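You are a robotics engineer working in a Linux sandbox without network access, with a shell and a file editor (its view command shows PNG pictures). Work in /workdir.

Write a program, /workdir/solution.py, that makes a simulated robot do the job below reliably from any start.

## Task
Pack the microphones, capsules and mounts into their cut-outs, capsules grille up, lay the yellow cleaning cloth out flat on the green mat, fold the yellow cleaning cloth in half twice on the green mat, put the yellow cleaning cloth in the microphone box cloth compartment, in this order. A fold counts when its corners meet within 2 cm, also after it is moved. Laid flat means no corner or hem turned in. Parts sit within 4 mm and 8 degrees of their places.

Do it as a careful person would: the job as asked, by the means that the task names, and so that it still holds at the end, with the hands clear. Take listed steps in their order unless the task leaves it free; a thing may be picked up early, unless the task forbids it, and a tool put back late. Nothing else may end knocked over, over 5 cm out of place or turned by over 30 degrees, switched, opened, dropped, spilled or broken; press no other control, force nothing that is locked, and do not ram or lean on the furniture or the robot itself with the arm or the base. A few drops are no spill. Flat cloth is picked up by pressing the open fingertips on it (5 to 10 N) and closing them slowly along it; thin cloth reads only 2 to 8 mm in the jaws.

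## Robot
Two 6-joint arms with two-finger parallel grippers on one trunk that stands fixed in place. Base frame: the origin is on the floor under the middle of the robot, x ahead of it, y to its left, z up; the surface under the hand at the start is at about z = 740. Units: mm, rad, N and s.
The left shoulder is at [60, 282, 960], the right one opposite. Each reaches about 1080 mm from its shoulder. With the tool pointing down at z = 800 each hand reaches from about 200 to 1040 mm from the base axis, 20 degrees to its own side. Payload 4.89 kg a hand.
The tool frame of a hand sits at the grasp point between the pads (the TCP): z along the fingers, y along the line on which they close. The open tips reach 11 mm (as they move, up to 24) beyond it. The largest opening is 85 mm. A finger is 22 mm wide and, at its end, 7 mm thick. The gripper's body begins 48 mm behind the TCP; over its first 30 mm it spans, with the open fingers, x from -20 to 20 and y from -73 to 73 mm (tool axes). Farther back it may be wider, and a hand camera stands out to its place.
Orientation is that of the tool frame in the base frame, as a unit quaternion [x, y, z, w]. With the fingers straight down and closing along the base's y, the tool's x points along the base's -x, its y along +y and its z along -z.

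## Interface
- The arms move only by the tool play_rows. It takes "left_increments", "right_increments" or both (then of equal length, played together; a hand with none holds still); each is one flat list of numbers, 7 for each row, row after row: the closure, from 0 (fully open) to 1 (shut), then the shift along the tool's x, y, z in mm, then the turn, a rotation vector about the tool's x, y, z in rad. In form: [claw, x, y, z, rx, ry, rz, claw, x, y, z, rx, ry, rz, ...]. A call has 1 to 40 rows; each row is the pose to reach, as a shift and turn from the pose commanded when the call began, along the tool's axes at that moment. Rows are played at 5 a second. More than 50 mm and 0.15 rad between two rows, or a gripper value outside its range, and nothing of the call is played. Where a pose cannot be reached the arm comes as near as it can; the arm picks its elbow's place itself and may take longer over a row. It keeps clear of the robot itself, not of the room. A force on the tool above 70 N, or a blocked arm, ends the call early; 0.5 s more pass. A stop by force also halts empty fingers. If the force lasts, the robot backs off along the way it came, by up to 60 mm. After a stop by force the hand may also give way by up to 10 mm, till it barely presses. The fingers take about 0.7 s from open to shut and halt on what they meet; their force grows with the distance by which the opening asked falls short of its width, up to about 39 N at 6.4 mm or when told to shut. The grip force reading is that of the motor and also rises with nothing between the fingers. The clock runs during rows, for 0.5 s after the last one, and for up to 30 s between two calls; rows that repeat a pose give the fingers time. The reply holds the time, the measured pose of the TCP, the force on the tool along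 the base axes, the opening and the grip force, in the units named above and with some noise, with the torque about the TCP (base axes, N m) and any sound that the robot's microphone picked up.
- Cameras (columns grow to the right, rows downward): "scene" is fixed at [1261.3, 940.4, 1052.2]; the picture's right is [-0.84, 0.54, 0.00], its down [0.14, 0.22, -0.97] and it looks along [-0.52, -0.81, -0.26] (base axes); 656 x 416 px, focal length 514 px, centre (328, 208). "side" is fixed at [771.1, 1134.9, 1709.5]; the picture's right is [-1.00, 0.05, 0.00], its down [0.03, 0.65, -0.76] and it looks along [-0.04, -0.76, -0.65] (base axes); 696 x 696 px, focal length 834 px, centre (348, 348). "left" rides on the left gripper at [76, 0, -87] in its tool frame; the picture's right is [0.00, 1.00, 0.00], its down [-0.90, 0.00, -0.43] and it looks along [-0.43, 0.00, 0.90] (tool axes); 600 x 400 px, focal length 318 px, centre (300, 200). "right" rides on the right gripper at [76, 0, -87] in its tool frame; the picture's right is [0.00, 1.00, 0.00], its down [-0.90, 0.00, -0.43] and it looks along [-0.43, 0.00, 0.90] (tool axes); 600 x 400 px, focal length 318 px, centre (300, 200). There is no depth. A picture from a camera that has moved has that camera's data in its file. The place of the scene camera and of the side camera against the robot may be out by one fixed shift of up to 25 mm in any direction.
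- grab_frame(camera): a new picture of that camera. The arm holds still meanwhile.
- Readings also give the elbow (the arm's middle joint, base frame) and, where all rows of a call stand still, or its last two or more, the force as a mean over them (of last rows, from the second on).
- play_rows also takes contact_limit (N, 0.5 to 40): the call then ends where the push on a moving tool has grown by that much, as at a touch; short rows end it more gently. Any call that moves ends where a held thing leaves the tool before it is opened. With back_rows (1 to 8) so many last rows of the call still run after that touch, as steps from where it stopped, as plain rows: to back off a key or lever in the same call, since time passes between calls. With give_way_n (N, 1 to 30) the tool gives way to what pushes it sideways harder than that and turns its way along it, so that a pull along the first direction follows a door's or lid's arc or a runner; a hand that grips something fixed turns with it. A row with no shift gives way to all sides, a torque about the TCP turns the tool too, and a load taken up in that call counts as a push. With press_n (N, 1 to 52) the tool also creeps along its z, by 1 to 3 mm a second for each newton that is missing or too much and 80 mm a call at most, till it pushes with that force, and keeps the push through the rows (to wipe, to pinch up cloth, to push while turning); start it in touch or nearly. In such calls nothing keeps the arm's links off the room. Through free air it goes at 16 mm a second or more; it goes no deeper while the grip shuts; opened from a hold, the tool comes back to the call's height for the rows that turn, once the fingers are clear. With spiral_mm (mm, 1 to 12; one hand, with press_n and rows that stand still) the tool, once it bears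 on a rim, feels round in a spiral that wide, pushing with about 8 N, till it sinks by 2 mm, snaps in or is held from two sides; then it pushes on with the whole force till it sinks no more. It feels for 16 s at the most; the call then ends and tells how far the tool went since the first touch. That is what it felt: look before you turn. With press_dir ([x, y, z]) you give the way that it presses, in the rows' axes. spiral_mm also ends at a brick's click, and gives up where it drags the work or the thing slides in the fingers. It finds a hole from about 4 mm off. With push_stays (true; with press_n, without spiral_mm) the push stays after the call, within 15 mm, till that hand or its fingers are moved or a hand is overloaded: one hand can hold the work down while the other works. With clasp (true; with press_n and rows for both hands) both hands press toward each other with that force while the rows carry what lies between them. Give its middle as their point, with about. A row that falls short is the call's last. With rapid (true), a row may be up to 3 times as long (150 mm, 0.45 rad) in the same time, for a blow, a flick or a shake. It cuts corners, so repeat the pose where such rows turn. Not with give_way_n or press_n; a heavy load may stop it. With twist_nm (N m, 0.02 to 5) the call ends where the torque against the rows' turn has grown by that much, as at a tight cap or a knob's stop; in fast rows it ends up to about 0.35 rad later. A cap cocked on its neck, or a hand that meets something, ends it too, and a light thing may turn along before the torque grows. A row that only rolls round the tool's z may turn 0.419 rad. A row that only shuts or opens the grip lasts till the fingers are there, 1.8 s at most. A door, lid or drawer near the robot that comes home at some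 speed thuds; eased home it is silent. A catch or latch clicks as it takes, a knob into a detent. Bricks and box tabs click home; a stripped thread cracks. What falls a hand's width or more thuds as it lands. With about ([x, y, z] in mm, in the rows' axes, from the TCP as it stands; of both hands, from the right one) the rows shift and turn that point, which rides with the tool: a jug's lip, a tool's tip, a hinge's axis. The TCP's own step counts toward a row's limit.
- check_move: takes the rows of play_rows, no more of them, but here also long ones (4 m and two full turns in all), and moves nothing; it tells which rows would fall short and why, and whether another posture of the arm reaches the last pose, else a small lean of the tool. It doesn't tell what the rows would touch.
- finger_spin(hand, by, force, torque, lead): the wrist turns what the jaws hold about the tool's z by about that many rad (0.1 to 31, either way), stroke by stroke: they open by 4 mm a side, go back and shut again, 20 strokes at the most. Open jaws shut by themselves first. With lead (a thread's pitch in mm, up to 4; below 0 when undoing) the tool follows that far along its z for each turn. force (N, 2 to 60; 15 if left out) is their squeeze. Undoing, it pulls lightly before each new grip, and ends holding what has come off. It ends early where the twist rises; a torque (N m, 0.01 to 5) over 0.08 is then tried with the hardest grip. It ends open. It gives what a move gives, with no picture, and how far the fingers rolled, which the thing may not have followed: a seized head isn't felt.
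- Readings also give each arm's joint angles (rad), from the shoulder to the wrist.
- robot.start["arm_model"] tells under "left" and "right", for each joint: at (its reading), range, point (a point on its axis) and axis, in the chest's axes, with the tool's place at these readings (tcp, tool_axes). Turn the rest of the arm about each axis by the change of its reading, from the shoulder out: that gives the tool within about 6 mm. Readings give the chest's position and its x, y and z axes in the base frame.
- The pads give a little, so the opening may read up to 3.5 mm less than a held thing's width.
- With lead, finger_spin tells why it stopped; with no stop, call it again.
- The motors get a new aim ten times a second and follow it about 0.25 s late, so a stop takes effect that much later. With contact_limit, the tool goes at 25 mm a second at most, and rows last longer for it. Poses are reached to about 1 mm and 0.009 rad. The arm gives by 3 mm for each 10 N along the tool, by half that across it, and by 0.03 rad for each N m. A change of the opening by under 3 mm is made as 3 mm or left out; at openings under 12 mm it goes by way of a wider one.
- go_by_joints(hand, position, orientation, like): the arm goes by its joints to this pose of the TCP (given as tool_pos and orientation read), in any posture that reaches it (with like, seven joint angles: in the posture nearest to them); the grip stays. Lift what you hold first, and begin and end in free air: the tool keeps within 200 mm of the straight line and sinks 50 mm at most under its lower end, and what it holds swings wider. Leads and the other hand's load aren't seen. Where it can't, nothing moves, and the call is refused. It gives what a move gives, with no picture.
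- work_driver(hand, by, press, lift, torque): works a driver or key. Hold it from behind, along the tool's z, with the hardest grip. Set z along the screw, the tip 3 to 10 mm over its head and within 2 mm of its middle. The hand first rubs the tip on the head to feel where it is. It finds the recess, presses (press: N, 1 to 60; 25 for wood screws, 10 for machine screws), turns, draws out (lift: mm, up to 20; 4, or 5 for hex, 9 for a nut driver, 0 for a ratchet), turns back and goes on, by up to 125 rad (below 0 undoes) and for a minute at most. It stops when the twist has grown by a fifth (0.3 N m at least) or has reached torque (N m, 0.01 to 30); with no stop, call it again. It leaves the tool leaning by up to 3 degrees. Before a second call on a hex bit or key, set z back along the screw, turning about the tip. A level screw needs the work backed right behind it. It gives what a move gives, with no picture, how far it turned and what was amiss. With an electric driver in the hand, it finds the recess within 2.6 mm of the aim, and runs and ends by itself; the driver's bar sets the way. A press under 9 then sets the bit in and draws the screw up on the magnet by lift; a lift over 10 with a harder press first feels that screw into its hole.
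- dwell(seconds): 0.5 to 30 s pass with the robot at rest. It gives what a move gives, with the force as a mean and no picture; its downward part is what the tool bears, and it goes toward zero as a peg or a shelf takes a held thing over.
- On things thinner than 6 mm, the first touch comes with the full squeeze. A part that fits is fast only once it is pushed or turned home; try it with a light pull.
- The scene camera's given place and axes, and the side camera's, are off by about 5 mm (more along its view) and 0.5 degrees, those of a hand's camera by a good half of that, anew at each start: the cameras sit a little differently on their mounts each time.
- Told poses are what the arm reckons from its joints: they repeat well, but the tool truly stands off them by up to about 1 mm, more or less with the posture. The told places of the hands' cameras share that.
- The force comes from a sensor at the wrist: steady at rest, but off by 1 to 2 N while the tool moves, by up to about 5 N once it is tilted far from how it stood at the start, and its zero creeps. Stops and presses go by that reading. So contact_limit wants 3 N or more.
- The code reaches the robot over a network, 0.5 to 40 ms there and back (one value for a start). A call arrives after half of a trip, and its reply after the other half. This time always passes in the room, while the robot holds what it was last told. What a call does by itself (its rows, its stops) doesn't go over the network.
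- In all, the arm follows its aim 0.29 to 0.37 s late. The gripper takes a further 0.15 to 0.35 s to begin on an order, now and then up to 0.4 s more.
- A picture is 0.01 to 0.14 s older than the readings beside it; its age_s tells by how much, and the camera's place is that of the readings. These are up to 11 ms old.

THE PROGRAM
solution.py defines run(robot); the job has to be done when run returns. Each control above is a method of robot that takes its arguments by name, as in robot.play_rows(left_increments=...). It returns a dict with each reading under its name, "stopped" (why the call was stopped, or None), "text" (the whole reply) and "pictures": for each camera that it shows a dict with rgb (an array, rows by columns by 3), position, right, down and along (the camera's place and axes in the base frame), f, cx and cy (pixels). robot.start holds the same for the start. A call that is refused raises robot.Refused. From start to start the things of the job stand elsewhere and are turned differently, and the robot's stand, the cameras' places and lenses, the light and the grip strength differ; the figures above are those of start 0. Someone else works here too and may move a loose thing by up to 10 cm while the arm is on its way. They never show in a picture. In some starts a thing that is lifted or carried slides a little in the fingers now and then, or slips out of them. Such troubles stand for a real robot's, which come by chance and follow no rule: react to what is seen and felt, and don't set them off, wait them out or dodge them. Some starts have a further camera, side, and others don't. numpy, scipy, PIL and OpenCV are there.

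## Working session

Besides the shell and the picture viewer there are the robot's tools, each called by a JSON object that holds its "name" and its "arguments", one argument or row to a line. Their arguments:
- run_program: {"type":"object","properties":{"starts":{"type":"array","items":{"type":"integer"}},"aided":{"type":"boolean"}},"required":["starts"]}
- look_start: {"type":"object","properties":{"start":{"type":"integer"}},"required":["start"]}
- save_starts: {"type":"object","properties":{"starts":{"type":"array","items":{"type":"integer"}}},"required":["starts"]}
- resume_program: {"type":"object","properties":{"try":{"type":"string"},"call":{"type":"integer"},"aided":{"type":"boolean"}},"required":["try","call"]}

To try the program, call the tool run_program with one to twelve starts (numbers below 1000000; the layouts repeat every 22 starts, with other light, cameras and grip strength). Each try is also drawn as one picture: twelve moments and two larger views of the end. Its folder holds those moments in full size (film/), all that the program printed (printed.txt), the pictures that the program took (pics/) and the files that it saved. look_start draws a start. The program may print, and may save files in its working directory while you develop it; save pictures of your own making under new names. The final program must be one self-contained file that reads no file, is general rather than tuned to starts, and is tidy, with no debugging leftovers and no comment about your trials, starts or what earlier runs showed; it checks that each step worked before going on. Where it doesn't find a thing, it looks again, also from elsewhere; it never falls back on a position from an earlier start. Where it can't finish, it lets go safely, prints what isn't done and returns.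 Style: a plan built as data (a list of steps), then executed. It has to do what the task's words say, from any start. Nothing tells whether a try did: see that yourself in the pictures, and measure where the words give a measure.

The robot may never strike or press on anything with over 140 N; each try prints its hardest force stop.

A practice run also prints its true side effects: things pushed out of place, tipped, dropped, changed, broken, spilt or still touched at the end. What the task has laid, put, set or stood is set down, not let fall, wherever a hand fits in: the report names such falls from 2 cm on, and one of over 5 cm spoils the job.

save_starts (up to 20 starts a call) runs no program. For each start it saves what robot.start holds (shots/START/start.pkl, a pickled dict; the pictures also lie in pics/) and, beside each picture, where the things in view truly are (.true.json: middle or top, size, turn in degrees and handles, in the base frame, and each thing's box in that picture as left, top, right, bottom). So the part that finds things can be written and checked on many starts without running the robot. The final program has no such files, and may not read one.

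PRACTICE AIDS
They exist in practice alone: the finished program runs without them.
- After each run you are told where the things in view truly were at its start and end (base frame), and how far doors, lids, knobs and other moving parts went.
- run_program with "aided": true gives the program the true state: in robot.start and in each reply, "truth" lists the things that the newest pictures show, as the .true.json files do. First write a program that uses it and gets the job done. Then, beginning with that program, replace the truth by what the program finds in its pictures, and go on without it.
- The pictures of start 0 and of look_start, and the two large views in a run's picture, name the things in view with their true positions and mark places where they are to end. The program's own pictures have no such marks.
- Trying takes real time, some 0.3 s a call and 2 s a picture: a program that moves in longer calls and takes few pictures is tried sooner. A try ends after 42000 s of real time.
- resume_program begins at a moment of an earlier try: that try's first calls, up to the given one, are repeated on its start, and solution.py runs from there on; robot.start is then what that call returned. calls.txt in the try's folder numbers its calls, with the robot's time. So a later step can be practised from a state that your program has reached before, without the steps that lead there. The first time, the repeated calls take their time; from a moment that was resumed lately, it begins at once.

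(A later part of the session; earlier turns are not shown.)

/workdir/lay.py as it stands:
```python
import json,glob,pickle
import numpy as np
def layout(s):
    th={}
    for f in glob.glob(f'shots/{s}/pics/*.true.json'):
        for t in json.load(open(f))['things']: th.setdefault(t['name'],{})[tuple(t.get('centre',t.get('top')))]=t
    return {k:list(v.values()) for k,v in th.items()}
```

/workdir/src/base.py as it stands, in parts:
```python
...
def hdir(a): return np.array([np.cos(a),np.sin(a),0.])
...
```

View /workdir/v/a.jpg

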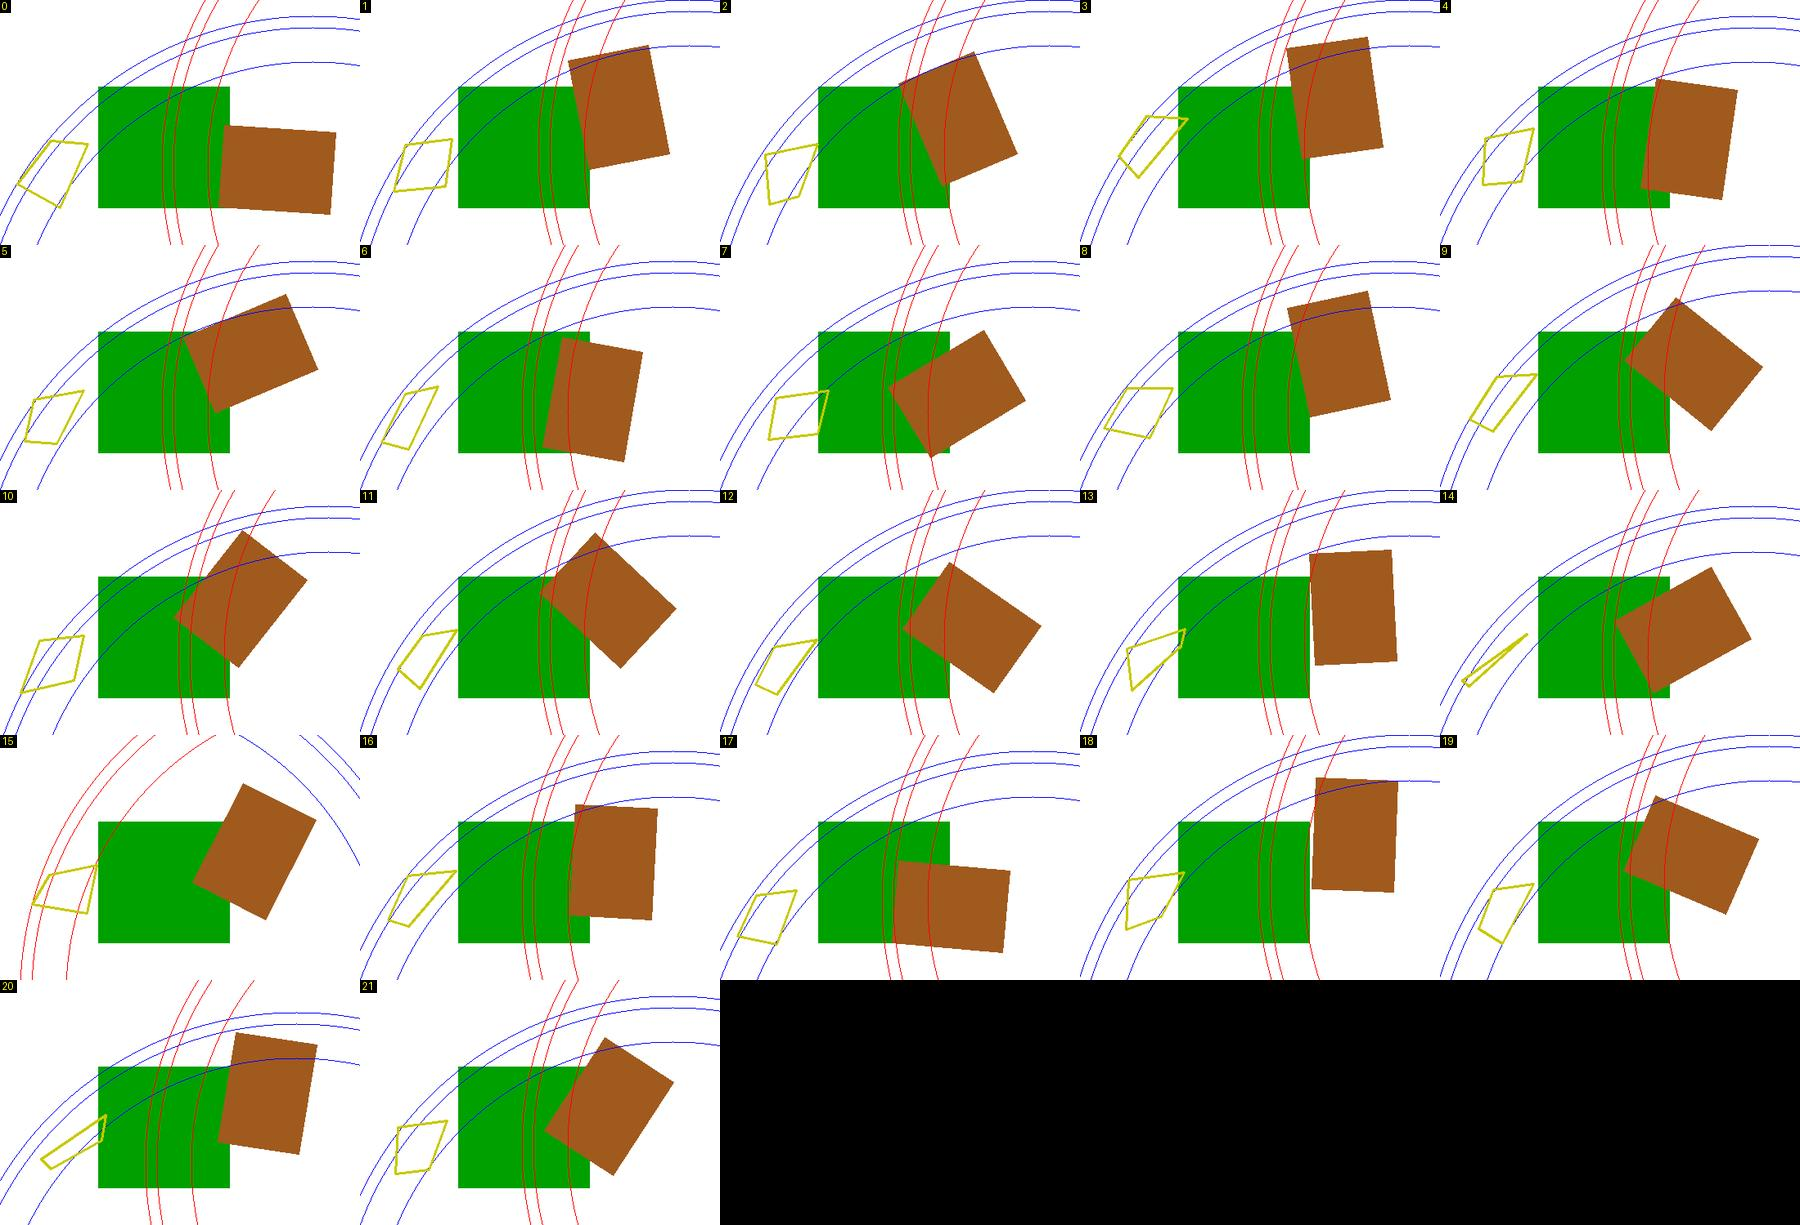

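```bash
cd /workdir
cat > src/motion.py <<'E'
import cv2
import numpy as np
from scipy import ndimage, optimize
from scipy.spatial.transform import Rotation

HANDS = ("left", "right")
UP = np.array([0.0, 0.0, 1.0])
TIP = 24.0            # the shut fingertips end this far beyond the TCP
FULL_OPEN = 85.0


def unit(v):
    return np.asarray(v, float) / max(np.linalg.norm(v), 1e-9)


def heading(angle):
    return np.array([np.cos(angle), np.sin(angle), 0.0])


def angle_of(v):
    return float(np.arctan2(v[1], v[0]))


def wrap(angle, period=2 * np.pi):
    return (angle + period / 2) % period - period / 2


def at(point, z):
    return np.array([point[0], point[1], z], float)


def turn(vector):
    return Rotation.from_rotvec(vector).as_matrix()


def tool_down(yaw, lean=0.0):
    """Tool axes with the camera looking toward `yaw`, the fingers leaning that way by `lean`."""
    return turn(UP * yaw) @ turn([0.0, -lean, 0.0]) @ np.diag([-1.0, 1.0, -1.0])


class Arm:
    """Geometry of one arm and the pose and opening that it was last told."""
    LONGEST, SHORTEST, ROLL = 806.0, 170.0, 2.9

    def __init__(self, name, start):
        self.name = name
        points = np.array(start["arm_model"][name]["point"], float)
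        self.base = points[0] + np.array(start["chest position"], float)
        self.offset = 135.0 * np.sign(points[0][1])
        self.opening = FULL_OPEN
        self.sync(start)

    def sync(self, reply):
        self.axes = Rotation.from_quat(reply[self.name + "_orientation"]).as_matrix()
        self.tip = np.array(reply[self.name + "_tool_pos"], float) + TIP * self.axes[:, 2]

    def bearing(self, point):
        return angle_of(point - self.base)

    def posture(self, tip, axes):
        """Distance from the shoulder to the wrist, and the roll of the last joint."""
        wrist = tip - (242.0 + TIP) * axes[:, 2] - self.base
        radius = max(np.hypot(wrist[0], wrist[1]), abs(self.offset))
        ahead = heading(angle_of(wrist) + np.arcsin(self.offset / radius))
        link = unit(np.cross(axes[:, 2], np.cross(UP, ahead)))
        wrist = wrist - 100.0 * link
        roll = np.arctan2(link @ axes[:, 1] * -1.0, -link @ axes[:, 0])
        span = np.hypot(wrist @ ahead, wrist[2])
        return (span if wrist @ ahead > 0 else 0.0), roll

    def reaches(self, tip, axes, margin=0.0):
        span, roll = self.posture(tip, axes)
        return self.SHORTEST + margin <= span <= self.LONGEST - margin and abs(roll) <= self.ROLL

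    def stretched(self, tip, axes):
        """The axes, leaned along the arm by as little as brings the tip within reach."""
        span = self.posture(tip, axes)[0]
        if self.SHORTEST <= span <= self.LONGEST:
            return axes
        hinge = np.cross(heading(self.bearing(tip)), UP) * (1.0 if span > self.LONGEST else -1.0)
        best, least = axes, np.inf
        for lean in np.arange(0.01, 1.0, 0.01):
            leaned = turn(hinge * lean) @ axes
            if leaned[2, 2] > -0.55:
                break
            span = self.posture(tip, leaned)[0]
            miss = max(span - self.LONGEST, self.SHORTEST - span)
            if miss < least:
                best, least = leaned, miss
            if miss <= 0:
                break
        return best

    def upright(self, tips, yaw, most=0.62):
        """The least lean about the closing line that reaches all the tips, or None."""
        for size in np.arange(0.0, most + 1e-6, 0.04):
            for lean in (size, -size):
                if all(self.reaches(tip, tool_down(yaw, lean), 3.0) for tip in tips):
                    return lean
        return None

    def between(self, first, second, share):
        """A pose part of the way; the roll goes the way round that the last joint allows."""
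        parts = []
        for tip, axes in (first, second):
            hinge = np.cross(-UP, axes[:, 2])
            lean = unit(hinge) * np.arccos(np.clip(-axes[2, 2], -1.0, 1.0))
            yaw = angle_of(-(turn(-lean) @ axes)[:, 0])
            free = self.bearing(tip) + wrap(self.posture(tip, axes)[1])
            parts.append(np.r_[tip, lean, free + wrap(yaw - free)])
        mix = parts[0] + share * (parts[1] - parts[0])
        return mix[:3], turn(mix[3:6]) @ tool_down(mix[6])


class Halt(Exception):
    """A step cannot go on."""


class Rig:
    """Moves the fingertips of one or both hands through waypoints in the base frame."""

    def __init__(self, robot):
        self.robot = robot
        self.reply = robot.start
        self.arms = {name: Arm(name, robot.start) for name in HANDS}
        for name, arm in self.arms.items():
            if self.read(name, "opening") < FULL_OPEN - 3:
                arm.opening = max(0.0, self.read(name, "opening") - 8.0 * (self.read(name, "grip_force") > 4))

    def read(self, hand, what):
        return self.reply[f"{hand}_{what}"]

    def rows(self, ways, step):
        """Rows (tip, axes, opening) for each hand; the hands pass their waypoints together."""
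        last = {hand: (self.arms[hand].tip, self.arms[hand].axes, self.arms[hand].opening) for hand in ways}
        rows = {hand: [] for hand in ways}
        for index in range(max(map(len, ways.values()))):
            goal = {}
            for hand, way in ways.items():
                given = tuple(way[min(index, len(way) - 1)]) + (None, None)
                goal[hand] = tuple(old if new is None else new for old, new in zip(last[hand], given))
            count = max(1, *(int(np.ceil(np.linalg.norm(goal[h][0] - last[h][0]) / step - 1e-6)) for h in ways))
            while True:
                legs = {hand: self.leg(hand, last[hand], goal[hand], count) for hand in ways}
                excess = max(self.excess([(rows[h] or [last[h]])[-1]] + legs[h]) for h in ways)
                if excess <= 1.0:
                    break
                if count > 200:
                    raise Halt("no smooth way to the next pose")
                count = max(count + 1, int(np.ceil(count * min(excess, 2.0))))
            for hand in ways:
                rows[hand] += legs[hand]
            last = goal
        return rows

    def leg(self, hand, first, second, count):
        arm, leg = self.arms[hand], []
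        for share in np.arange(1, count + 1) / count:
            tip, axes = arm.between(first[:2], second[:2], share)
            leg.append((tip, arm.stretched(tip, axes), first[2] + share * (second[2] - first[2])))
        return leg

    @staticmethod
    def excess(rows):
        """The largest step between rows, as a share of what the robot allows."""
        worst = 0.0
        for (tip0, axes0, _), (tip1, axes1, _) in zip(rows, rows[1:]):
            shift = np.linalg.norm(tip1 - tip0 - TIP * (axes1[:, 2] - axes0[:, 2]))
            worst = max(worst, shift / 49.0, Rotation.from_matrix(axes0.T @ axes1).magnitude() / 0.147)
        return worst

    def play(self, rows, **options):
        """Plays the rows and returns why they were stopped, or None."""
        for first in range(0, max(map(len, rows.values())), 40):
            increments = {}
            for hand, own in rows.items():
                arm, flat = self.arms[hand], []
                for tip, axes, opening in own[first:first + 40]:
                    flat.append(np.clip(1.0 - opening / FULL_OPEN, 0.0, 1.0))
                    flat.extend(arm.axes.T @ (tip - arm.tip - TIP * (axes[:, 2] - arm.axes[:, 2])))
                    flat.extend(Rotation.from_matrix(arm.axes.T @ axes).as_rotvec())
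                increments[hand + "_increments"] = [float(value) for value in flat]
            self.reply = self.robot.play_rows(**increments, **options)
            stopped = self.reply["stopped"]
            for hand, own in rows.items():
                arm = self.arms[hand]
                arm.tip, arm.axes, arm.opening = own[first:first + 40][-1]
                if stopped or "press_n" in options:
                    arm.sync(self.reply)
            if stopped:
                return stopped
        return None

    def move(self, step=45.0, hold=0, options=None, **ways):
        """ways: for each hand a list of (tip, axes, opening); None keeps what was before."""
        rows = self.rows(ways, step)
        stopped = self.play({hand: own + own[-1:] * hold for hand, own in rows.items()}, **(options or {}))
        return stopped

    def picture(self, camera):
        return self.robot.grab_frame(camera=camera)["pictures"][camera]
E
cat > src/dev.py <<'E'


import pickle, time, io
np.set_printoptions(precision=1, suppress=True, linewidth=200)
_T0 = time.time()
_LOG = open("log.txt", "w")
def log(*a):
    print(*a, file=_LOG, flush=True)
class DevRobot:
    def __init__(s, robot):
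        s.r = robot; s.start = robot.start; s.Refused = robot.Refused; s.n = 0; s.truth = robot.start.get("truth"); s.t = 0; s.last = robot.start; s.calls = 0
    def __getattr__(s, name):
        f = getattr(s.r, name)
        def g(**kw):
            r = f(**kw); s.calls += 1
            if r.get("truth"): s.truth = r["truth"]
            if "time" in r:
                s.t = r["time"]; s.last = r
                hs = [h for h in HANDS if h + "_increments" in kw]
                log(f"  #{s.calls} t={s.t} n={max([len(kw[h+'_increments'])//7 for h in hs] or [0])}", *[f"{h[0]} {r[h+'_tool_pos']} F{r[h+'_force']} o{r[h+'_opening']} g{r[h+'_grip_force']}" for h in hs], *([r["stopped"][:150]] if r["stopped"] else []), *[f"{k}: {v}" for k, v in r.items() if "sound" in k or "short" in k or "heard" in k])
            if name == "grab_frame":
                s.n += 1
                p = r["pictures"][kw["camera"]]
                d = {k: v for k, v in p.items() if k != "rgb"}
                d.update(png=cv2.imencode(".png", p["rgb"])[1], truth=r.get("truth"), reading={k: v for k, v in s.last.items() if k not in ("pictures", "text", "truth")}, call=s.calls)
                pickle.dump(d, open(f"p{s.n:03d}_{kw['camera']}.pkl", "wb"))
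                c = s.thing("yellow cleaning cloth")
                log(f"  #{s.calls} pic p{s.n:03d} {kw['camera']}", *([np.array(c[0]["own_corners"]).astype(int).tolist(), c[0]["lies_open"], c[0]["top_z"]] if c and r.get("truth") else []))
            return r
        return g
    def thing(s, name):
        return [x for x in (s.truth or []) if x["name"] == name]
E
cat > t1.py <<'E'
exec(open('src/motion.py').read())
import pickle
st=pickle.load(open('shots/0/start.pkl','rb'))
a=Arm('left',st)
for yaw,lean,tcp in((0,-.35,[527.6,124.7,860.1]),(2.8,0,[900,560,1000]),(0,0,[899.8,560.6,999.4])):
    R=tool_down(yaw,lean); print(R[:,2],a.posture(np.array(tcp)+24*R[:,2],R),a.bearing(np.array(tcp)))
a=Arm('right',st); print(a.posture(a.tip,a.axes),a.posture(a.tip,tool_down(1.)))
E
python3 t1.py
```

```text
[-0.34289781  0.         -0.93937271] (np.float64(539.92992495247), np.float64(0.2585052348476917)) -0.5632196812381014
[ 0.  0. -1.] (np.float64(792.562721864144), np.float64(2.4755014654532195)) 0.16528382559413032
[ 0.  0. -1.] (np.float64(792.2564137826348), np.float64(-0.32525084063983684)) 0.16601758758232518
(np.float64(503.3547389842983), np.float64(-0.04199457804117642)) (np.float64(502.8092929558305), np.float64(0.9599627855700453))
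```

```bash
cd /workdir; cat > exp4.py <<'E'

TABLE=740.
SIDE=278.
def view_pose(arm,target,height,yaw,lean=-0.1):
    axes=tool_down(yaw,lean)
    for _ in range(4):
        ray=axes@unit([-0.215,0,1.])
        cam=at(target,TABLE)-ray*height/-ray[2]
        tip=cam-axes@np.array([76.,0,-87-TIP])
        axes=arm.stretched(tip,axes)
    return tip,axes,FULL_OPEN
def pinch_pose(arm,xy,closing,z=TABLE+2,also=()):
    best=None
    for dev in np.arange(0,1.6,0.1):
        for s in (1,-1):
            for side in (1,-1):
                yaw=closing+s*dev+side*np.pi/2
                lean=arm.upright([at(xy,z),at(xy,z+60),*also],yaw,0.56)
                if lean is None: continue
                cost=dev+abs(lean)*0.7+0.12*abs(arm.posture(at(xy,z),tool_down(yaw,lean))[1])
                if best is None or cost<best[0]: best=(cost,yaw,lean)
    if best is None: raise Halt('out of reach %s %s'%(arm.name,xy))
    _,yaw,lean=best
    return at(xy,z+11*abs(np.sin(lean))-0.6),tool_down(yaw,lean),yaw,lean
def pinch(rig,spots,w=36,depth=2.):
    rig.move(**{h:[(t+UP*80,a,w),(t+UP*14,a,w)] for h,(t,a,*_) in spots.items()},hold=0)
    rows={}
    for h,(t,a,*_) in spots.items():
        r=[(t+UP*k,a,w) for k in (7,2,-1,-depth)]
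        for k,o in enumerate(np.linspace(w,0,7)[1:]): r.append((t-UP*(depth+0.4*(k%2)-0.15*k),a,o))
        r+=[(t-UP*(depth-1.2),a,0),(t-UP*(depth-1.6),a,0),(t-UP*(depth-2),a,0)]
        rows[h]=r
    rig.play(rows)
def release(rig,hs,w=36,away=None):
    rows={}
    for h in hs:
        a=rig.arms[h]; t=a.tip
        r=[(t+UP*0.4*(k%2),a.axes,o) for k,o in enumerate([8,16,24,30,w,w,w])]
        r+=[(t+UP*k,a.axes,w) for k in (5,15,35,70)]
        rows[h]=r
    rig.play(rows)
def run(robot):
    robot=DevRobot(robot); rig=Rig(robot); L,R=rig.arms['left'],rig.arms['right']
    m=robot.thing('green mat')[0]; c0=np.array(m['top']); a=np.radians(m['yaw']); U=-heading(a); V=heading(a+np.pi/2); au,av=angle_of(U),angle_of(V)
    M=lambda u,v,z=0: c0+U*u+V*v+UP*z
    uv=lambda p: np.array([(p-c0)@U,(p-c0)@V])
    corners=lambda: np.array(robot.thing('yellow cleaning cloth')[0]['own_corners'])
    c=corners(); cen=np.array(robot.thing('yellow cleaning cloth')[0]['centre'])
    bx=robot.thing('microphone box')[0]; y=np.radians(bx['yaw']); bc=np.array(bx['centre'])
    B=np.array([uv(bc+heading(y)*125*i+heading(y+np.pi/2)*170*j) for i,j in((1,1),(1,-1),(-1,-1),(-1,1))])
    du=-140-B[:,0].max()
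    Rhome=(R.tip.copy(),R.axes.copy(),85)
    if du<0:
        p=at(bc-heading(y+np.pi/2)*39.5,756)
        yaw=min((y,y+np.pi),key=lambda q:abs(wrap(q-R.bearing(p))))
        A=tool_down(yaw)
        rig.move(left=[(L.tip+[0,120,0],)],right=[(p+UP*100,A,24),(p+UP*30,)])
        rig.move(right=[(p,)],step=10)
        rig.move(right=[(p,A,0)],hold=1)
        rig.move(right=[(p+U*du,)],step=12,hold=1)
        rig.move(right=[(None,None,24)])
        rig.move(right=[(R.tip+UP*100,),Rhome])
    def look(t,height=500,yaw=av):
        rig.move(left=[view_pose(L,t,height,yaw)],right=[Rhome]); rig.picture('left')
    look(cen,330,L.bearing(cen))
    s=pinch_pose(L,c[0]+unit((cen-c[0])*[1,1,0])*15,L.bearing(c[0])+np.pi/2)
    pinch(rig,{'left':s})
    d=unit(M(-110,90)-M(190,-130)); A=tool_down(angle_of(d)-np.pi)
    A=tool_down(min((angle_of(d),angle_of(d)+np.pi),key=lambda q:abs(wrap(q-0.2))))
    rig.move(left=[(s[0]+UP*100,),(M(190,-130,430),A)],hold=3)
    rig.move(left=[(M(170,-115,370),),(M(-60,55,70),),(M(-110,90,6),)],step=32)
    release(rig,['left'])
    look(M(30,-10),500,angle_of(d)+np.pi/2)
    for it in range(2):
        c=corners(); cen=c.mean(0)
        t=robot.thing('yellow cleaning cloth')[0]
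        if t['lies_open']>0.95: break
        cen=np.array(t['centre'])
        best=None
        for i in range(4):
            for j in ((i+1)%4,(i-1)%4):
                if np.hypot(*(c[i]-R.base)[:2])>1010 or np.hypot(*(c[j]-L.base)[:2])>1010: continue
                mid=(c[i]+c[j])/2; e=unit(c[j]-c[i]); n=np.cross(UP,e)
                sc=np.linalg.norm(c[i]-c[j])+abs((cen-mid)@n)+60*(e@U)+5*min(c[j,2]-740,4)+5*min(c[i,2]-740,4)
                if best is None or sc>best[0]: best=(sc,i,j)
        _,i,j=best; log('pair',i,j)
        e=unit((c[j]-c[i])*[1,1,0]); n=np.cross(UP,e); n*=np.sign((cen-c[i])@n)
        sp={'right':pinch_pose(R,c[i]+unit((cen-c[i])*[1,1,0])*20,angle_of(n)),'left':pinch_pose(L,c[j]+unit((cen-c[j])*[1,1,0])*20,angle_of(n))}
        log('spots',{h:np.degrees(s[2:]) for h,s in sp.items()},np.degrees(angle_of(e)))
        pinch(rig,sp)
        W=SIDE-36
        ur,ul=25-W/2,25+W/2
        AR=tool_down(au); AL=tool_down(au-0.4)
        rig.move(right=[(R.tip+UP*120,),(M(ur+15,-190,330),AR)],left=[(L.tip+UP*120,),(M(ul-15,-190,330),AL)],step=40)
        for k in (10,5,0,-5):
            rig.move(right=[(M(ur+k,-190,330),)],left=[(M(ul-k,-190,330),)])
            if (np.array(rig.read('right','force'))-rig.read('left','force'))@U>5: break
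        rig.picture('scene')
        ur+=k+2; ul-=k+2
        path=[(-170,280),(-100,200),(40,70),(95,20),(115,6)]
        rig.move(right=[(M(ur,*q),) for q in path],left=[(M(ul,*q),) for q in path],step=35)
        release(rig,HANDS)
        look(M(25,-10))
    if robot.thing('yellow cleaning cloth')[0]['lies_open']<0.9: return
    c=corners(); q=np.array([uv(p) for p in c])
    nb,fb,ff,nf=[c[np.argmax(q@k)] for k in ([-1,1],[1,1],[1,-1],[-1,-1])]
    e=unit(fb-nb); n=unit(nf-nb); k=15
    a0,b0=nb+(e+n)*k,fb+(n-e)*k; a1,b1=nf+(e-n)*k,ff-(n+e)*k
    sp={'right':pinch_pose(R,a0,av,also=[a1]),'left':pinch_pose(L,b0,av,also=[b1])}
    log('spots',{h:np.degrees(s[2:]) for h,s in sp.items()})
    pinch(rig,sp)
    arc=[(0.06,35),(0.25,85),(0.5,105),(0.75,80),(0.93,35),(1,10)]
    rig.move(right=[(at(a0+(a1-a0)*s,TABLE+z),) for s,z in arc],left=[(at(b0+(b1-b0)*s,TABLE+z),) for s,z in arc],step=28)
    release(rig,HANDS)
    look(M(25,-50),400)
    c=corners(); q=np.array([uv(p) for p in c]); o=np.argsort(q[:,0])
    near,far=c[o[:2]].mean(0),c[o[2:]].mean(0)
    e=unit((far-near)*[1,1,0]); n=np.cross(UP,e); n*=np.sign(n@V)
    a0=near+n*SIDE/4+e*15; a1=far+n*SIDE/4-e*15
    sp={'left':pinch_pose(L,a0,angle_of(e),z=TABLE+3,also=[a1])}
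    log('spots',{h:np.degrees(s[2:]) for h,s in sp.items()})
    pinch(rig,sp)
    rig.move(left=[(at(a0+(a1-a0)*s,TABLE+z+4),) for s,z in arc],step=28)
    release(rig,['left'])
    look(M(80,-80),300)
    c=corners(); k=c.mean(0); d=unit(n-e)
    sp={'left':pinch_pose(L,k+d*22,angle_of(d)+np.pi/2,z=TABLE+5)}
    pinch(rig,sp)
    rig.move(left=[(L.tip+UP*220,)],step=25,hold=2); rig.picture('scene')
    cc=np.array(robot.start['truth'] and [x for x in robot.start['truth'] if 'compartment' in x['name']][0]['top'])+U*min(du,0)
    rig.move(left=[(M(0,0,200)+d*60,),(M(0,0,170)+d*40,),(M(0,0,40)-d*50,),(M(0,0,10)-d*80,)],step=25)
    release(rig,['left'])
    look(M(0,0),300)
E
cat src/motion.py src/dev.py exp4.py > solution.py
cat > fake.py <<'E'
"""Offline dry run with a kinematic fake robot: catches crashes and row limit violations."""
import sys,pickle,numpy as np,json,glob,os,runpy
from scipy.spatial.transform import Rotation as Rot
from lay import layout
class Refused(Exception): pass
class Fake:
    Refused=Refused
    def __init__(s,n):
        s.start=pickle.load(open(f'/workdir/shots/{n}/start.pkl','rb')); s.T=[t for v in layout(n).values() for t in v]; s.start['truth']=s.T; s.cur=dict(s.start); s.t=0
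    def play_rows(s,**kw):
        r=dict(s.cur); r['pictures']={}
        for h in('left','right'):
            if h+'_increments' not in kw: continue
            a=np.array(kw[h+'_increments']).reshape(-1,7); assert len(a)<=40
            p=np.array(r[h+'_tool_pos']); R=Rot.from_quat(r[h+'_orientation'])
            z=np.vstack([np.zeros(7),a])
            assert np.linalg.norm(np.diff(z[:,1:4],axis=0),axis=1).max()<=50,'step'
            q=Rot.from_rotvec(z[:,4:]); assert (q[:-1].inv()*q[1:]).magnitude().max()<=.15,'turn'
            r[h+'_tool_pos']=list(p+R.apply(a[-1,1:4])); r[h+'_orientation']=list((R*q[-1]).as_quat()); r[h+'_opening']=max(2,85*(1-a[-1,0]))
        s.t+=len(a)/5+.5; r['time']=round(s.t,1); s.cur=r; return r
    def grab_frame(s,camera): return {'pictures':{camera:s.start['pictures'][camera]},'truth':s.T,'stopped':None}
if __name__=='__main__':
    f=Fake(int(sys.argv[1])); os.makedirs('/tmp/f',exist_ok=True)
    if len(sys.argv)>2:
        c=[t for t in f.T if 'yellow' in t['name']][0]; g=f.grab_frame; n=[0]
        def gf(camera):
            n[0]+=1
            if n[0]==2: c['own_corners']=[[861,124,741],[1058,321,741],[861,518,741],[664,321,741]]; c['centre']=[861,321,741]
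            if n[0]==4: c['lies_open']=1
            return g(camera)
        f.grab_frame=gf
    os.chdir('/tmp/f'); runpy.run_path('/workdir/solution.py')['run'](f); print('ok',f.t)
E
python3 fake.py 7 1 && grep -v '#' /tmp/f/log.txt
```

```text
ok 103.90000000000002
pair 0 1
spots {'right': array([45. , 18.3]), 'left': array([45. , 29.8])} 45.0
spots {'right': array([45. , 18.3]), 'left': array([45. , 29.8])}
spots {'left': array([-45. ,   9.2])}
```

```bash
cd /workdir; python3 - <<'E'
s=open('src/motion.py').read()
s=s.replace("""                if stopped or "press_n" in options:
                    arm.sync(self.reply)
""","""                miss = np.linalg.norm(arm.tip - TIP * arm.axes[:, 2] - self.read(hand, "tool_pos"))
                if miss > 15.0 and not stopped:
                    stopped = f"the {hand} hand fell short"
            if stopped or "press_n" in options:
                for hand in rows:
                    self.arms[hand].sync(self.reply)
""")
open('src/motion.py','w').write(s)
E
cat src/motion.py src/dev.py exp4.py > solution.py; python3 fake.py 2
```

```text
Traceback (most recent call last):
  File "/workdir/fake.py", line 32, in <module>
    os.chdir('/tmp/f'); runpy.run_path('/workdir/solution.py')['run'](f); print('ok',f.t)
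                        ~~~~~~~~~~~~~~~~~~~~~~~~~~~~~~~~~~~~~~~~~~~~~^^^
  File "/workdir/solution.py", line 323, in run
    _,i,j=best; log('pair',i,j)
    ^^^^^
TypeError: cannot unpack non-iterable NoneType object
```

{"name": "run_program", "arguments": {
  "starts": [0,2,7,9,13,20],
  "aided": true
}}

```text
start 0: the program ran to its end; ended at 121 s after 30 calls; force stops 0; side effects: none; picture: runs/007_start0/film.png
truly, at the start (base frame, mm): microphone box middle [550.0, 83.0, 754.0], turned -49.0 degrees; pencil microphone middle [579.0, 141.0, 758.0], turned 45.0 degrees; microphone capsule middle [644.0, 61.0, 762.0], turned 131.0 degrees; swivel mount middle [520.0, 130.0, 764.0], turned 37.0 degrees; pencil microphone middle [625.0, 171.0, 758.0], turned 38.0 degrees; microphone capsule middle [688.0, 99.0, 762.0], turned 131.0 degrees; swivel mount middle [575.0, 65.0, 764.0], turned 44.0 degrees; yellow cleaning cloth middle [1033.0, 566.0, 756.0], its own corners [[1016.0, 436.0, 741.0], [1052.0, 541.0, 742.0], [1080.0, 676.0, 742.0], [947.0, 553.0, 742.0]], 31% lying open; green mat top [845.0, 279.0, 740.0], turned -135.0 degrees; microphone box cloth compartment top [598.0, 124.0, 748.0], turned -49.0 degrees; blue jack lead middle [543.0, -260.0, 743.0]; red jack lead middle [592.0, -210.0, 743.0]; blue jack plug middle [637.0, -329.0, 747.0], turned -135.0 degrees; blue jack plug middle [612.0, -354.0, 747.0], turned -135.0 degrees; red jack plug middle [661.0, -305.0, 747.0], turned -135.0 degrees; red jack plug middle [687.0, -279.0, 747.0], turned -135.0 degrees
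truly, at the end (base frame, mm): microphone box middle [550.0, 83.0, 754.0], turned -49.0 degrees; pencil microphone middle [579.0, 141.0, 758.0], turned 45.0 degrees; microphone capsule middle [644.0, 61.0, 762.0], turned 131.0 degrees; swivel mount middle [520.0, 130.0, 764.0], turned 37.0 degrees; pencil microphone middle [625.0, 171.0, 758.0], turned 38.0 degrees; microphone capsule middle [688.0, 99.0, 762.0], turned 131.0 degrees; swivel mount middle [575.0, 65.0, 764.0], turned 44.0 degrees; yellow cleaning cloth middle [856.0, 283.0, 743.0], its own corners [[693.0, 226.0, 741.0], [830.0, 121.0, 742.0], [1032.0, 330.0, 749.0], [834.0, 457.0, 753.0]], 77% lying open; green mat top [845.0, 279.0, 740.0], turned -135.0 degrees; microphone box cloth compartment top [598.0, 124.0, 748.0], turned -49.0 degrees; blue jack lead middle [543.0, -260.0, 743.0]; red jack lead middle [592.0, -210.0, 743.0]; blue jack plug middle [637.0, -329.0, 747.0], turned -135.0 degrees; blue jack plug middle [612.0, -354.0, 747.0], turned -135.0 degrees; red jack plug middle [661.0, -305.0, 747.0], turned -135.0 degrees; red jack plug middle [687.0, -279.0, 747.0], turned -135.0 degrees

start 2: the program crashed; ended at 75 s after 24 calls; force stops 0; side effects: none; picture: runs/007_start2/film.png
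truly, at the start (base frame, mm): microphone box middle [745.0, 128.0, 754.0], turned -112.0 degrees; pencil microphone middle [810.0, 128.0, 758.0], turned -18.0 degrees; microphone capsule middle [769.0, 34.0, 762.0], turned 68.0 degrees; swivel mount middle [773.0, 176.0, 764.0], turned -26.0 degrees; pencil microphone middle [858.0, 101.0, 758.0], turned -25.0 degrees; microphone capsule middle [823.0, 12.0, 762.0], turned 68.0 degrees; swivel mount middle [741.0, 97.0, 764.0], turned -19.0 degrees; yellow cleaning cloth middle [1011.0, 600.0, 756.0], its own corners [[995.0, 486.0, 741.0], [1006.0, 575.0, 741.0], [1025.0, 709.0, 745.0], [958.0, 554.0, 741.0]], 27% lying open; green mat top [845.0, 350.0, 740.0], turned -135.0 degrees; microphone box cloth compartment top [803.0, 104.0, 748.0], turned -112.0 degrees; blue jack plug middle [637.0, -258.0, 747.0], turned -135.0 degrees; blue jack plug middle [612.0, -284.0, 747.0], turned -135.0 degrees; red jack plug middle [661.0, -234.0, 747.0], turned -135.0 degrees; red jack plug middle [687.0, -209.0, 747.0], turned -135.0 degrees; blue jack lead middle [543.0, -189.0, 743.0]; red jack lead middle [592.0, -140.0, 743.0]
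truly, at the end (base frame, mm): microphone box middle [681.0, 63.0, 754.0], turned -112.0 degrees; pencil microphone middle [745.0, 64.0, 759.0], turned -18.0 degrees; microphone capsule middle [705.0, -31.0, 762.0], turned 68.0 degrees; swivel mount middle [708.0, 111.0, 764.0], turned -26.0 degrees; pencil microphone middle [794.0, 37.0, 759.0], turned -25.0 degrees; microphone capsule middle [759.0, -52.0, 762.0], turned 68.0 degrees; swivel mount middle [677.0, 32.0, 764.0], turned -19.0 degrees; yellow cleaning cloth middle [951.0, 394.0, 748.0], its own corners [[874.0, 272.0, 769.0], [796.0, 437.0, 743.0], [974.0, 538.0, 742.0], [950.0, 428.0, 760.0]], 50% lying open; green mat top [845.0, 350.0, 740.0], turned -135.0 degrees; microphone box cloth compartment top [739.0, 40.0, 748.0], turned -112.0 degrees; blue jack plug middle [637.0, -258.0, 747.0], turned -135.0 degrees; blue jack plug middle [612.0, -284.0, 747.0], turned -135.0 degrees; red jack plug middle [661.0, -234.0, 747.0], turned -135.0 degrees; red jack plug middle [687.0, -209.0, 747.0], turned -135.0 degrees; blue jack lead middle [543.0, -189.0, 743.0]; red jack lead middle [592.0, -140.0, 743.0]
Traceback (most recent call last):
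  File "solution.py", line 323, in run
    _,i,j=best; log('pair',i,j)
    ^^^^^
TypeError: cannot unpack non-iterable NoneType object

start 7: the program crashed; ended at 43 s after 15 calls; force stops 0; side effects: none; picture: runs/007_start7/film.png
truly, at the start (base frame, mm): microphone box middle [682.0, 124.0, 754.0], turned 166.0 degrees; pencil microphone middle [692.0, 59.0, 758.0], turned -100.0 degrees; microphone capsule middle [593.0, 86.0, 762.0], turned -14.0 degrees; swivel mount middle [734.0, 103.0, 764.0], turned -108.0 degrees; pencil microphone middle [672.0, 8.0, 758.0], turned -107.0 degrees; microphone capsule middle [579.0, 30.0, 762.0], turned -14.0 degrees; swivel mount middle [651.0, 123.0, 764.0], turned -101.0 degrees; yellow cleaning cloth middle [990.0, 506.0, 758.0], its own corners [[968.0, 396.0, 741.0], [997.0, 490.0, 741.0], [990.0, 632.0, 741.0], [924.0, 453.0, 743.0]], 28% lying open; green mat top [845.0, 279.0, 740.0], turned -135.0 degrees; microphone box cloth compartment top [667.0, 62.0, 748.0], turned 166.0 degrees; blue jack plug middle [637.0, -329.0, 747.0], turned -135.0 degrees; red jack plug middle [661.0, -305.0, 747.0], turned -135.0 degrees; blue jack plug middle [612.0, -354.0, 747.0], turned -135.0 degrees; red jack plug middle [687.0, -279.0, 747.0], turned -135.0 degrees; blue jack lead middle [543.0, -260.0, 743.0]; red jack lead middle [592.0, -211.0, 743.0]
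truly, at the end (base frame, mm): microphone box middle [595.0, 36.0, 754.0], turned 166.0 degrees; pencil microphone middle [606.0, -26.0, 759.0], turned -100.0 degrees; microphone capsule middle [506.0, -1.0, 762.0], turned -14.0 degrees; swivel mount middle [647.0, 16.0, 764.0], turned -108.0 degrees; pencil microphone middle [586.0, -78.0, 759.0], turned -107.0 degrees; microphone capsule middle [492.0, -58.0, 762.0], turned -14.0 degrees; swivel mount middle [564.0, 36.0, 764.0], turned -101.0 degrees; yellow cleaning cloth middle [989.0, 499.0, 753.0], its own corners [[958.0, 372.0, 741.0], [996.0, 480.0, 741.0], [989.0, 632.0, 741.0], [917.0, 451.0, 743.0]], 31% lying open; green mat top [845.0, 279.0, 740.0], turned -135.0 degrees; microphone box cloth compartment top [580.0, -25.0, 748.0], turned 166.0 degrees; blue jack plug middle [637.0, -329.0, 747.0], turned -135.0 degrees; red jack plug middle [661.0, -305.0, 747.0], turned -135.0 degrees; blue jack plug middle [612.0, -354.0, 747.0], turned -135.0 degrees; red jack plug middle [687.0, -279.0, 747.0], turned -135.0 degrees; blue jack lead middle [543.0, -260.0, 743.0]; red jack lead middle [592.0, -211.0, 743.0]
Traceback (most recent call last):
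  File "solution.py", line 323, in run
    _,i,j=best; log('pair',i,j)
    ^^^^^
TypeError: cannot unpack non-iterable NoneType object

start 9: the program crashed; ended at 43 s after 15 calls; force stops 0; side effects: none; picture: runs/007_start9/film.png
truly, at the start (base frame, mm): microphone box middle [711.0, 95.0, 754.0], turned -84.0 degrees; pencil microphone middle [768.0, 126.0, 758.0], turned 10.0 degrees; microphone capsule middle [778.0, 24.0, 762.0], turned 96.0 degrees; swivel mount middle [713.0, 150.0, 764.0], turned 2.0 degrees; pencil microphone middle [824.0, 125.0, 758.0], turned 3.0 degrees; microphone capsule middle [835.0, 30.0, 762.0], turned 96.0 degrees; swivel mount middle [723.0, 66.0, 764.0], turned 9.0 degrees; yellow cleaning cloth middle [1052.0, 570.0, 757.0], its own corners [[1026.0, 456.0, 741.0], [1041.0, 556.0, 741.0], [1075.0, 698.0, 743.0], [984.0, 510.0, 741.0]], 28% lying open; green mat top [845.0, 350.0, 740.0], turned -135.0 degrees; microphone box cloth compartment top [774.0, 102.0, 748.0], turned -84.0 degrees; blue jack plug middle [612.0, -284.0, 747.0], turned -135.0 degrees; blue jack plug middle [637.0, -258.0, 747.0], turned -135.0 degrees; blue jack lead middle [543.0, -189.0, 743.0]; red jack plug middle [661.0, -234.0, 747.0], turned -135.0 degrees; red jack lead middle [592.0, -140.0, 743.0]; red jack plug middle [687.0, -209.0, 747.0], turned -135.0 degrees
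truly, at the end (base frame, mm): microphone box middle [659.0, 43.0, 754.0], turned -83.0 degrees; pencil microphone middle [717.0, 75.0, 759.0], turned -170.0 degrees; microphone capsule middle [725.0, -28.0, 762.0], turned 97.0 degrees; swivel mount middle [660.0, 98.0, 764.0], turned 3.0 degrees; pencil microphone middle [772.0, 74.0, 759.0], turned -177.0 degrees; microphone capsule middle [783.0, -21.0, 762.0], turned 97.0 degrees; swivel mount middle [670.0, 14.0, 764.0], turned 10.0 degrees; yellow cleaning cloth middle [1053.0, 569.0, 755.0], its own corners [[1031.0, 448.0, 741.0], [1041.0, 556.0, 741.0], [1075.0, 698.0, 743.0], [984.0, 507.0, 741.0]], 29% lying open; green mat top [845.0, 350.0, 740.0], turned -135.0 degrees; microphone box cloth compartment top [722.0, 50.0, 748.0], turned -83.0 degrees; blue jack plug middle [612.0, -284.0, 747.0], turned -135.0 degrees; blue jack plug middle [637.0, -258.0, 747.0], turned -135.0 degrees; blue jack lead middle [543.0, -189.0, 743.0]; red jack plug middle [663.0, -235.0, 747.0], turned -128.0 degrees; red jack lead middle [583.0, -151.0, 743.0]; red jack plug middle [686.0, -208.0, 747.0], turned -129.0 degrees
Traceback (most recent call last):
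  File "solution.py", line 323, in run
    _,i,j=best; log('pair',i,j)
    ^^^^^
TypeError: cannot unpack non-iterable NoneType object

start 13: the program crashed; ended at 35 s after 9 calls; force stops 0; side effects: none; picture: runs/007_start13/film.png
truly, at the start (base frame, mm): microphone box middle [672.0, 49.0, 754.0], turned 48.0 degrees; pencil microphone middle [611.0, 70.0, 758.0], turned 142.0 degrees; microphone capsule middle [680.0, 146.0, 762.0], turned -132.0 degrees; swivel mount middle [630.0, 13.0, 764.0], turned 134.0 degrees; pencil microphone middle [574.0, 112.0, 758.0], turned 135.0 degrees; microphone capsule middle [637.0, 184.0, 762.0], turned -132.0 degrees; swivel mount middle [686.0, 77.0, 764.0], turned 141.0 degrees; yellow cleaning cloth middle [1011.0, 580.0, 756.0], its own corners [[988.0, 459.0, 741.0], [1006.0, 558.0, 741.0], [1023.0, 698.0, 743.0], [950.0, 531.0, 742.0]], 27% lying open; green mat top [845.0, 350.0, 740.0], turned -135.0 degrees; microphone box cloth compartment top [625.0, 91.0, 748.0], turned 48.0 degrees; blue jack plug middle [637.0, -258.0, 747.0], turned -135.0 degrees; red jack plug middle [661.0, -234.0, 747.0], turned -135.0 degrees; blue jack plug middle [612.0, -284.0, 747.0], turned -135.0 degrees; blue jack lead middle [543.0, -189.0, 743.0]; red jack plug middle [687.0, -209.0, 747.0], turned -135.0 degrees; red jack lead middle [592.0, -140.0, 743.0]
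truly, at the end (base frame, mm): microphone box middle [672.0, 49.0, 754.0], turned 48.0 degrees; pencil microphone middle [611.0, 70.0, 758.0], turned 142.0 degrees; microphone capsule middle [680.0, 146.0, 762.0], turned -132.0 degrees; swivel mount middle [630.0, 13.0, 764.0], turned 134.0 degrees; pencil microphone middle [574.0, 112.0, 758.0], turned 135.0 degrees; microphone capsule middle [637.0, 184.0, 762.0], turned -132.0 degrees; swivel mount middle [686.0, 77.0, 764.0], turned 141.0 degrees; yellow cleaning cloth middle [1010.0, 575.0, 753.0], its own corners [[988.0, 446.0, 741.0], [1005.0, 553.0, 741.0], [1023.0, 698.0, 741.0], [952.0, 528.0, 741.0]], 28% lying open; green mat top [845.0, 350.0, 740.0], turned -135.0 degrees; microphone box cloth compartment top [625.0, 91.0, 748.0], turned 48.0 degrees; blue jack plug middle [637.0, -258.0, 747.0], turned -135.0 degrees; red jack plug middle [661.0, -234.0, 747.0], turned -135.0 degrees; blue jack plug middle [612.0, -284.0, 747.0], turned -135.0 degrees; blue jack lead middle [543.0, -189.0, 743.0]; red jack plug middle [687.0, -209.0, 747.0], turned -135.0 degrees; red jack lead middle [592.0, -140.0, 743.0]
Traceback (most recent call last):
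  File "solution.py", line 323, in run
    _,i,j=best; log('pair',i,j)
    ^^^^^
TypeError: cannot unpack non-iterable NoneType object

start 20: the program crashed; ended at 29 s after 9 calls; force stops 0; side effects: none; picture: runs/007_start20/film.png
truly, at the start (base frame, mm): microphone box middle [693.0, -89.0, 754.0], turned 36.0 degrees; pencil microphone middle [637.0, -56.0, 758.0], turned 130.0 degrees; microphone capsule middle [721.0, 4.0, 762.0], turned -144.0 degrees; swivel mount middle [644.0, -116.0, 764.0], turned 122.0 degrees; pencil microphone middle [610.0, -7.0, 758.0], turned 123.0 degrees; microphone capsule middle [687.0, 50.0, 762.0], turned -144.0 degrees; swivel mount middle [712.0, -65.0, 764.0], turned 129.0 degrees; yellow cleaning cloth middle [1010.0, 423.0, 759.0], its own corners [[996.0, 308.0, 741.0], [1008.0, 403.0, 741.0], [1040.0, 543.0, 742.0], [948.0, 371.0, 741.0]], 25% lying open; green mat top [845.0, 208.0, 740.0], turned -135.0 degrees; microphone box cloth compartment top [655.0, -39.0, 748.0], turned 36.0 degrees; blue jack lead middle [543.0, -331.0, 743.0]; red jack lead middle [592.0, -281.0, 743.0]; blue jack plug middle [612.0, -425.0, 747.0], turned -135.0 degrees; blue jack plug middle [637.0, -400.0, 747.0], turned -135.0 degrees; red jack plug middle [661.0, -376.0, 747.0], turned -135.0 degrees; red jack plug middle [686.0, -350.0, 747.0], turned -135.0 degrees
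truly, at the end (base frame, mm): microphone box middle [693.0, -89.0, 754.0], turned 36.0 degrees; pencil microphone middle [637.0, -56.0, 758.0], turned 130.0 degrees; microphone capsule middle [721.0, 4.0, 762.0], turned -144.0 degrees; swivel mount middle [644.0, -116.0, 764.0], turned 122.0 degrees; pencil microphone middle [610.0, -7.0, 758.0], turned 123.0 degrees; microphone capsule middle [687.0, 50.0, 762.0], turned -144.0 degrees; swivel mount middle [712.0, -65.0, 764.0], turned 129.0 degrees; yellow cleaning cloth middle [1009.0, 416.0, 755.0], its own corners [[987.0, 296.0, 748.0], [1007.0, 400.0, 740.0], [1040.0, 543.0, 742.0], [947.0, 370.0, 741.0]], 27% lying open; green mat top [845.0, 208.0, 740.0], turned -135.0 degrees; microphone box cloth compartment top [655.0, -39.0, 748.0], turned 36.0 degrees; blue jack lead middle [543.0, -331.0, 743.0]; red jack lead middle [592.0, -281.0, 743.0]; blue jack plug middle [612.0, -425.0, 747.0], turned -135.0 degrees; blue jack plug middle [637.0, -400.0, 747.0], turned -135.0 degrees; red jack plug middle [661.0, -376.0, 747.0], turned -135.0 degrees; red jack plug middle [686.0, -350.0, 747.0], turned -135.0 degrees
Traceback (most recent call last):
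  File "solution.py", line 323, in run
    _,i,j=best; log('pair',i,j)
    ^^^^^
TypeError: cannot unpack non-iterable NoneType object
```

```bash
cd /workdir; for d in runs/007*; do echo $d; grep -E "pic|pair|spots|stopp" $d/log.txt | cut -c1-200; done
```

```text
runs/007_start0
  #2 pic p001 left [[1016, 436, 741], [1052, 541, 742], [1080, 676, 742], [947, 553, 742]] 0.31 797.0
  #9 pic p002 left [[824, 113, 757], [815, 302, 741], [943, 440, 743], [831, 364, 765]] 0.36 781.0
pair 0 3
spots {'right': array([88.4, 16. ]), 'left': array([88.4,  0. ])} 88.40252380275437
  #14 pic p003 scene [[635, 338, 1075], [632, 341, 857], [811, 554, 836], [826, 514, 1069]] 0.12 1087.0
  #18 pic p004 left [[845, 134, 756], [723, 273, 741], [900, 492, 741], [1028, 303, 763]] 0.74 770.0
pair 1 2
spots {'right': array([51.1, 16. ]), 'left': array([51.1,  0. ])} 51.05419189411484
  #26 pic p005 scene [[623, 295, 835], [627, 330, 1056], [830, 526, 1070], [798, 512, 814]] 0.12 1086.0
  #30 pic p006 left [[693, 226, 741], [830, 121, 742], [1032, 330, 749], [834, 457, 753]] 0.77 758.0
runs/007_start13
  #2 pic p001 left [[988, 459, 741], [1006, 558, 741], [1023, 698, 743], [950, 531, 742]] 0.27 792.0
  #9 pic p002 left [[988, 446, 741], [1005, 553, 741], [1023, 698, 741], [952, 528, 741]] 0.28 790.0
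runs/007_start2
  #8 pic p001 left [[995, 486, 741], [1006, 575, 741], [1025, 709, 745], [958, 554, 741]] 0.27 794.0
  #15 pic p002 left [[837, 190, 746], [842, 329, 741], [941, 540, 741], [853, 382, 742]] 0.36 773.0
pair 0 3
spots {'right': array([79.5, 32.1]), 'left': array([85.2,  0. ])} 85.23635830927383
  #20 pic p003 scene [[650, 425, 1055], [715, 511, 852], [878, 602, 868], [774, 576, 968]] 0.12 1081.0
  #24 pic p004 left [[874, 272, 769], [796, 437, 743], [974, 538, 742], [950, 428, 760]] 0.5 771.0
runs/007_start20
  #2 pic p001 left [[996, 308, 741], [1008, 403, 741], [1040, 543, 742], [948, 371, 741]] 0.25 795.0
  #9 pic p002 left [[987, 296, 748], [1007, 400, 740], [1040, 543, 742], [947, 370, 741]] 0.27 791.0
runs/007_start7
  #8 pic p001 left [[968, 396, 741], [997, 490, 741], [990, 632, 741], [924, 453, 743]] 0.28 791.0
  #15 pic p002 left [[958, 372, 741], [996, 480, 741], [989, 632, 741], [917, 451, 743]] 0.31 793.0
runs/007_start9
  #8 pic p001 left [[1026, 456, 741], [1041, 556, 741], [1075, 698, 743], [984, 510, 741]] 0.28 790.0
  #15 pic p002 left [[1031, 448, 741], [1041, 556, 741], [1075, 698, 743], [984, 507, 741]] 0.29 790.0
```

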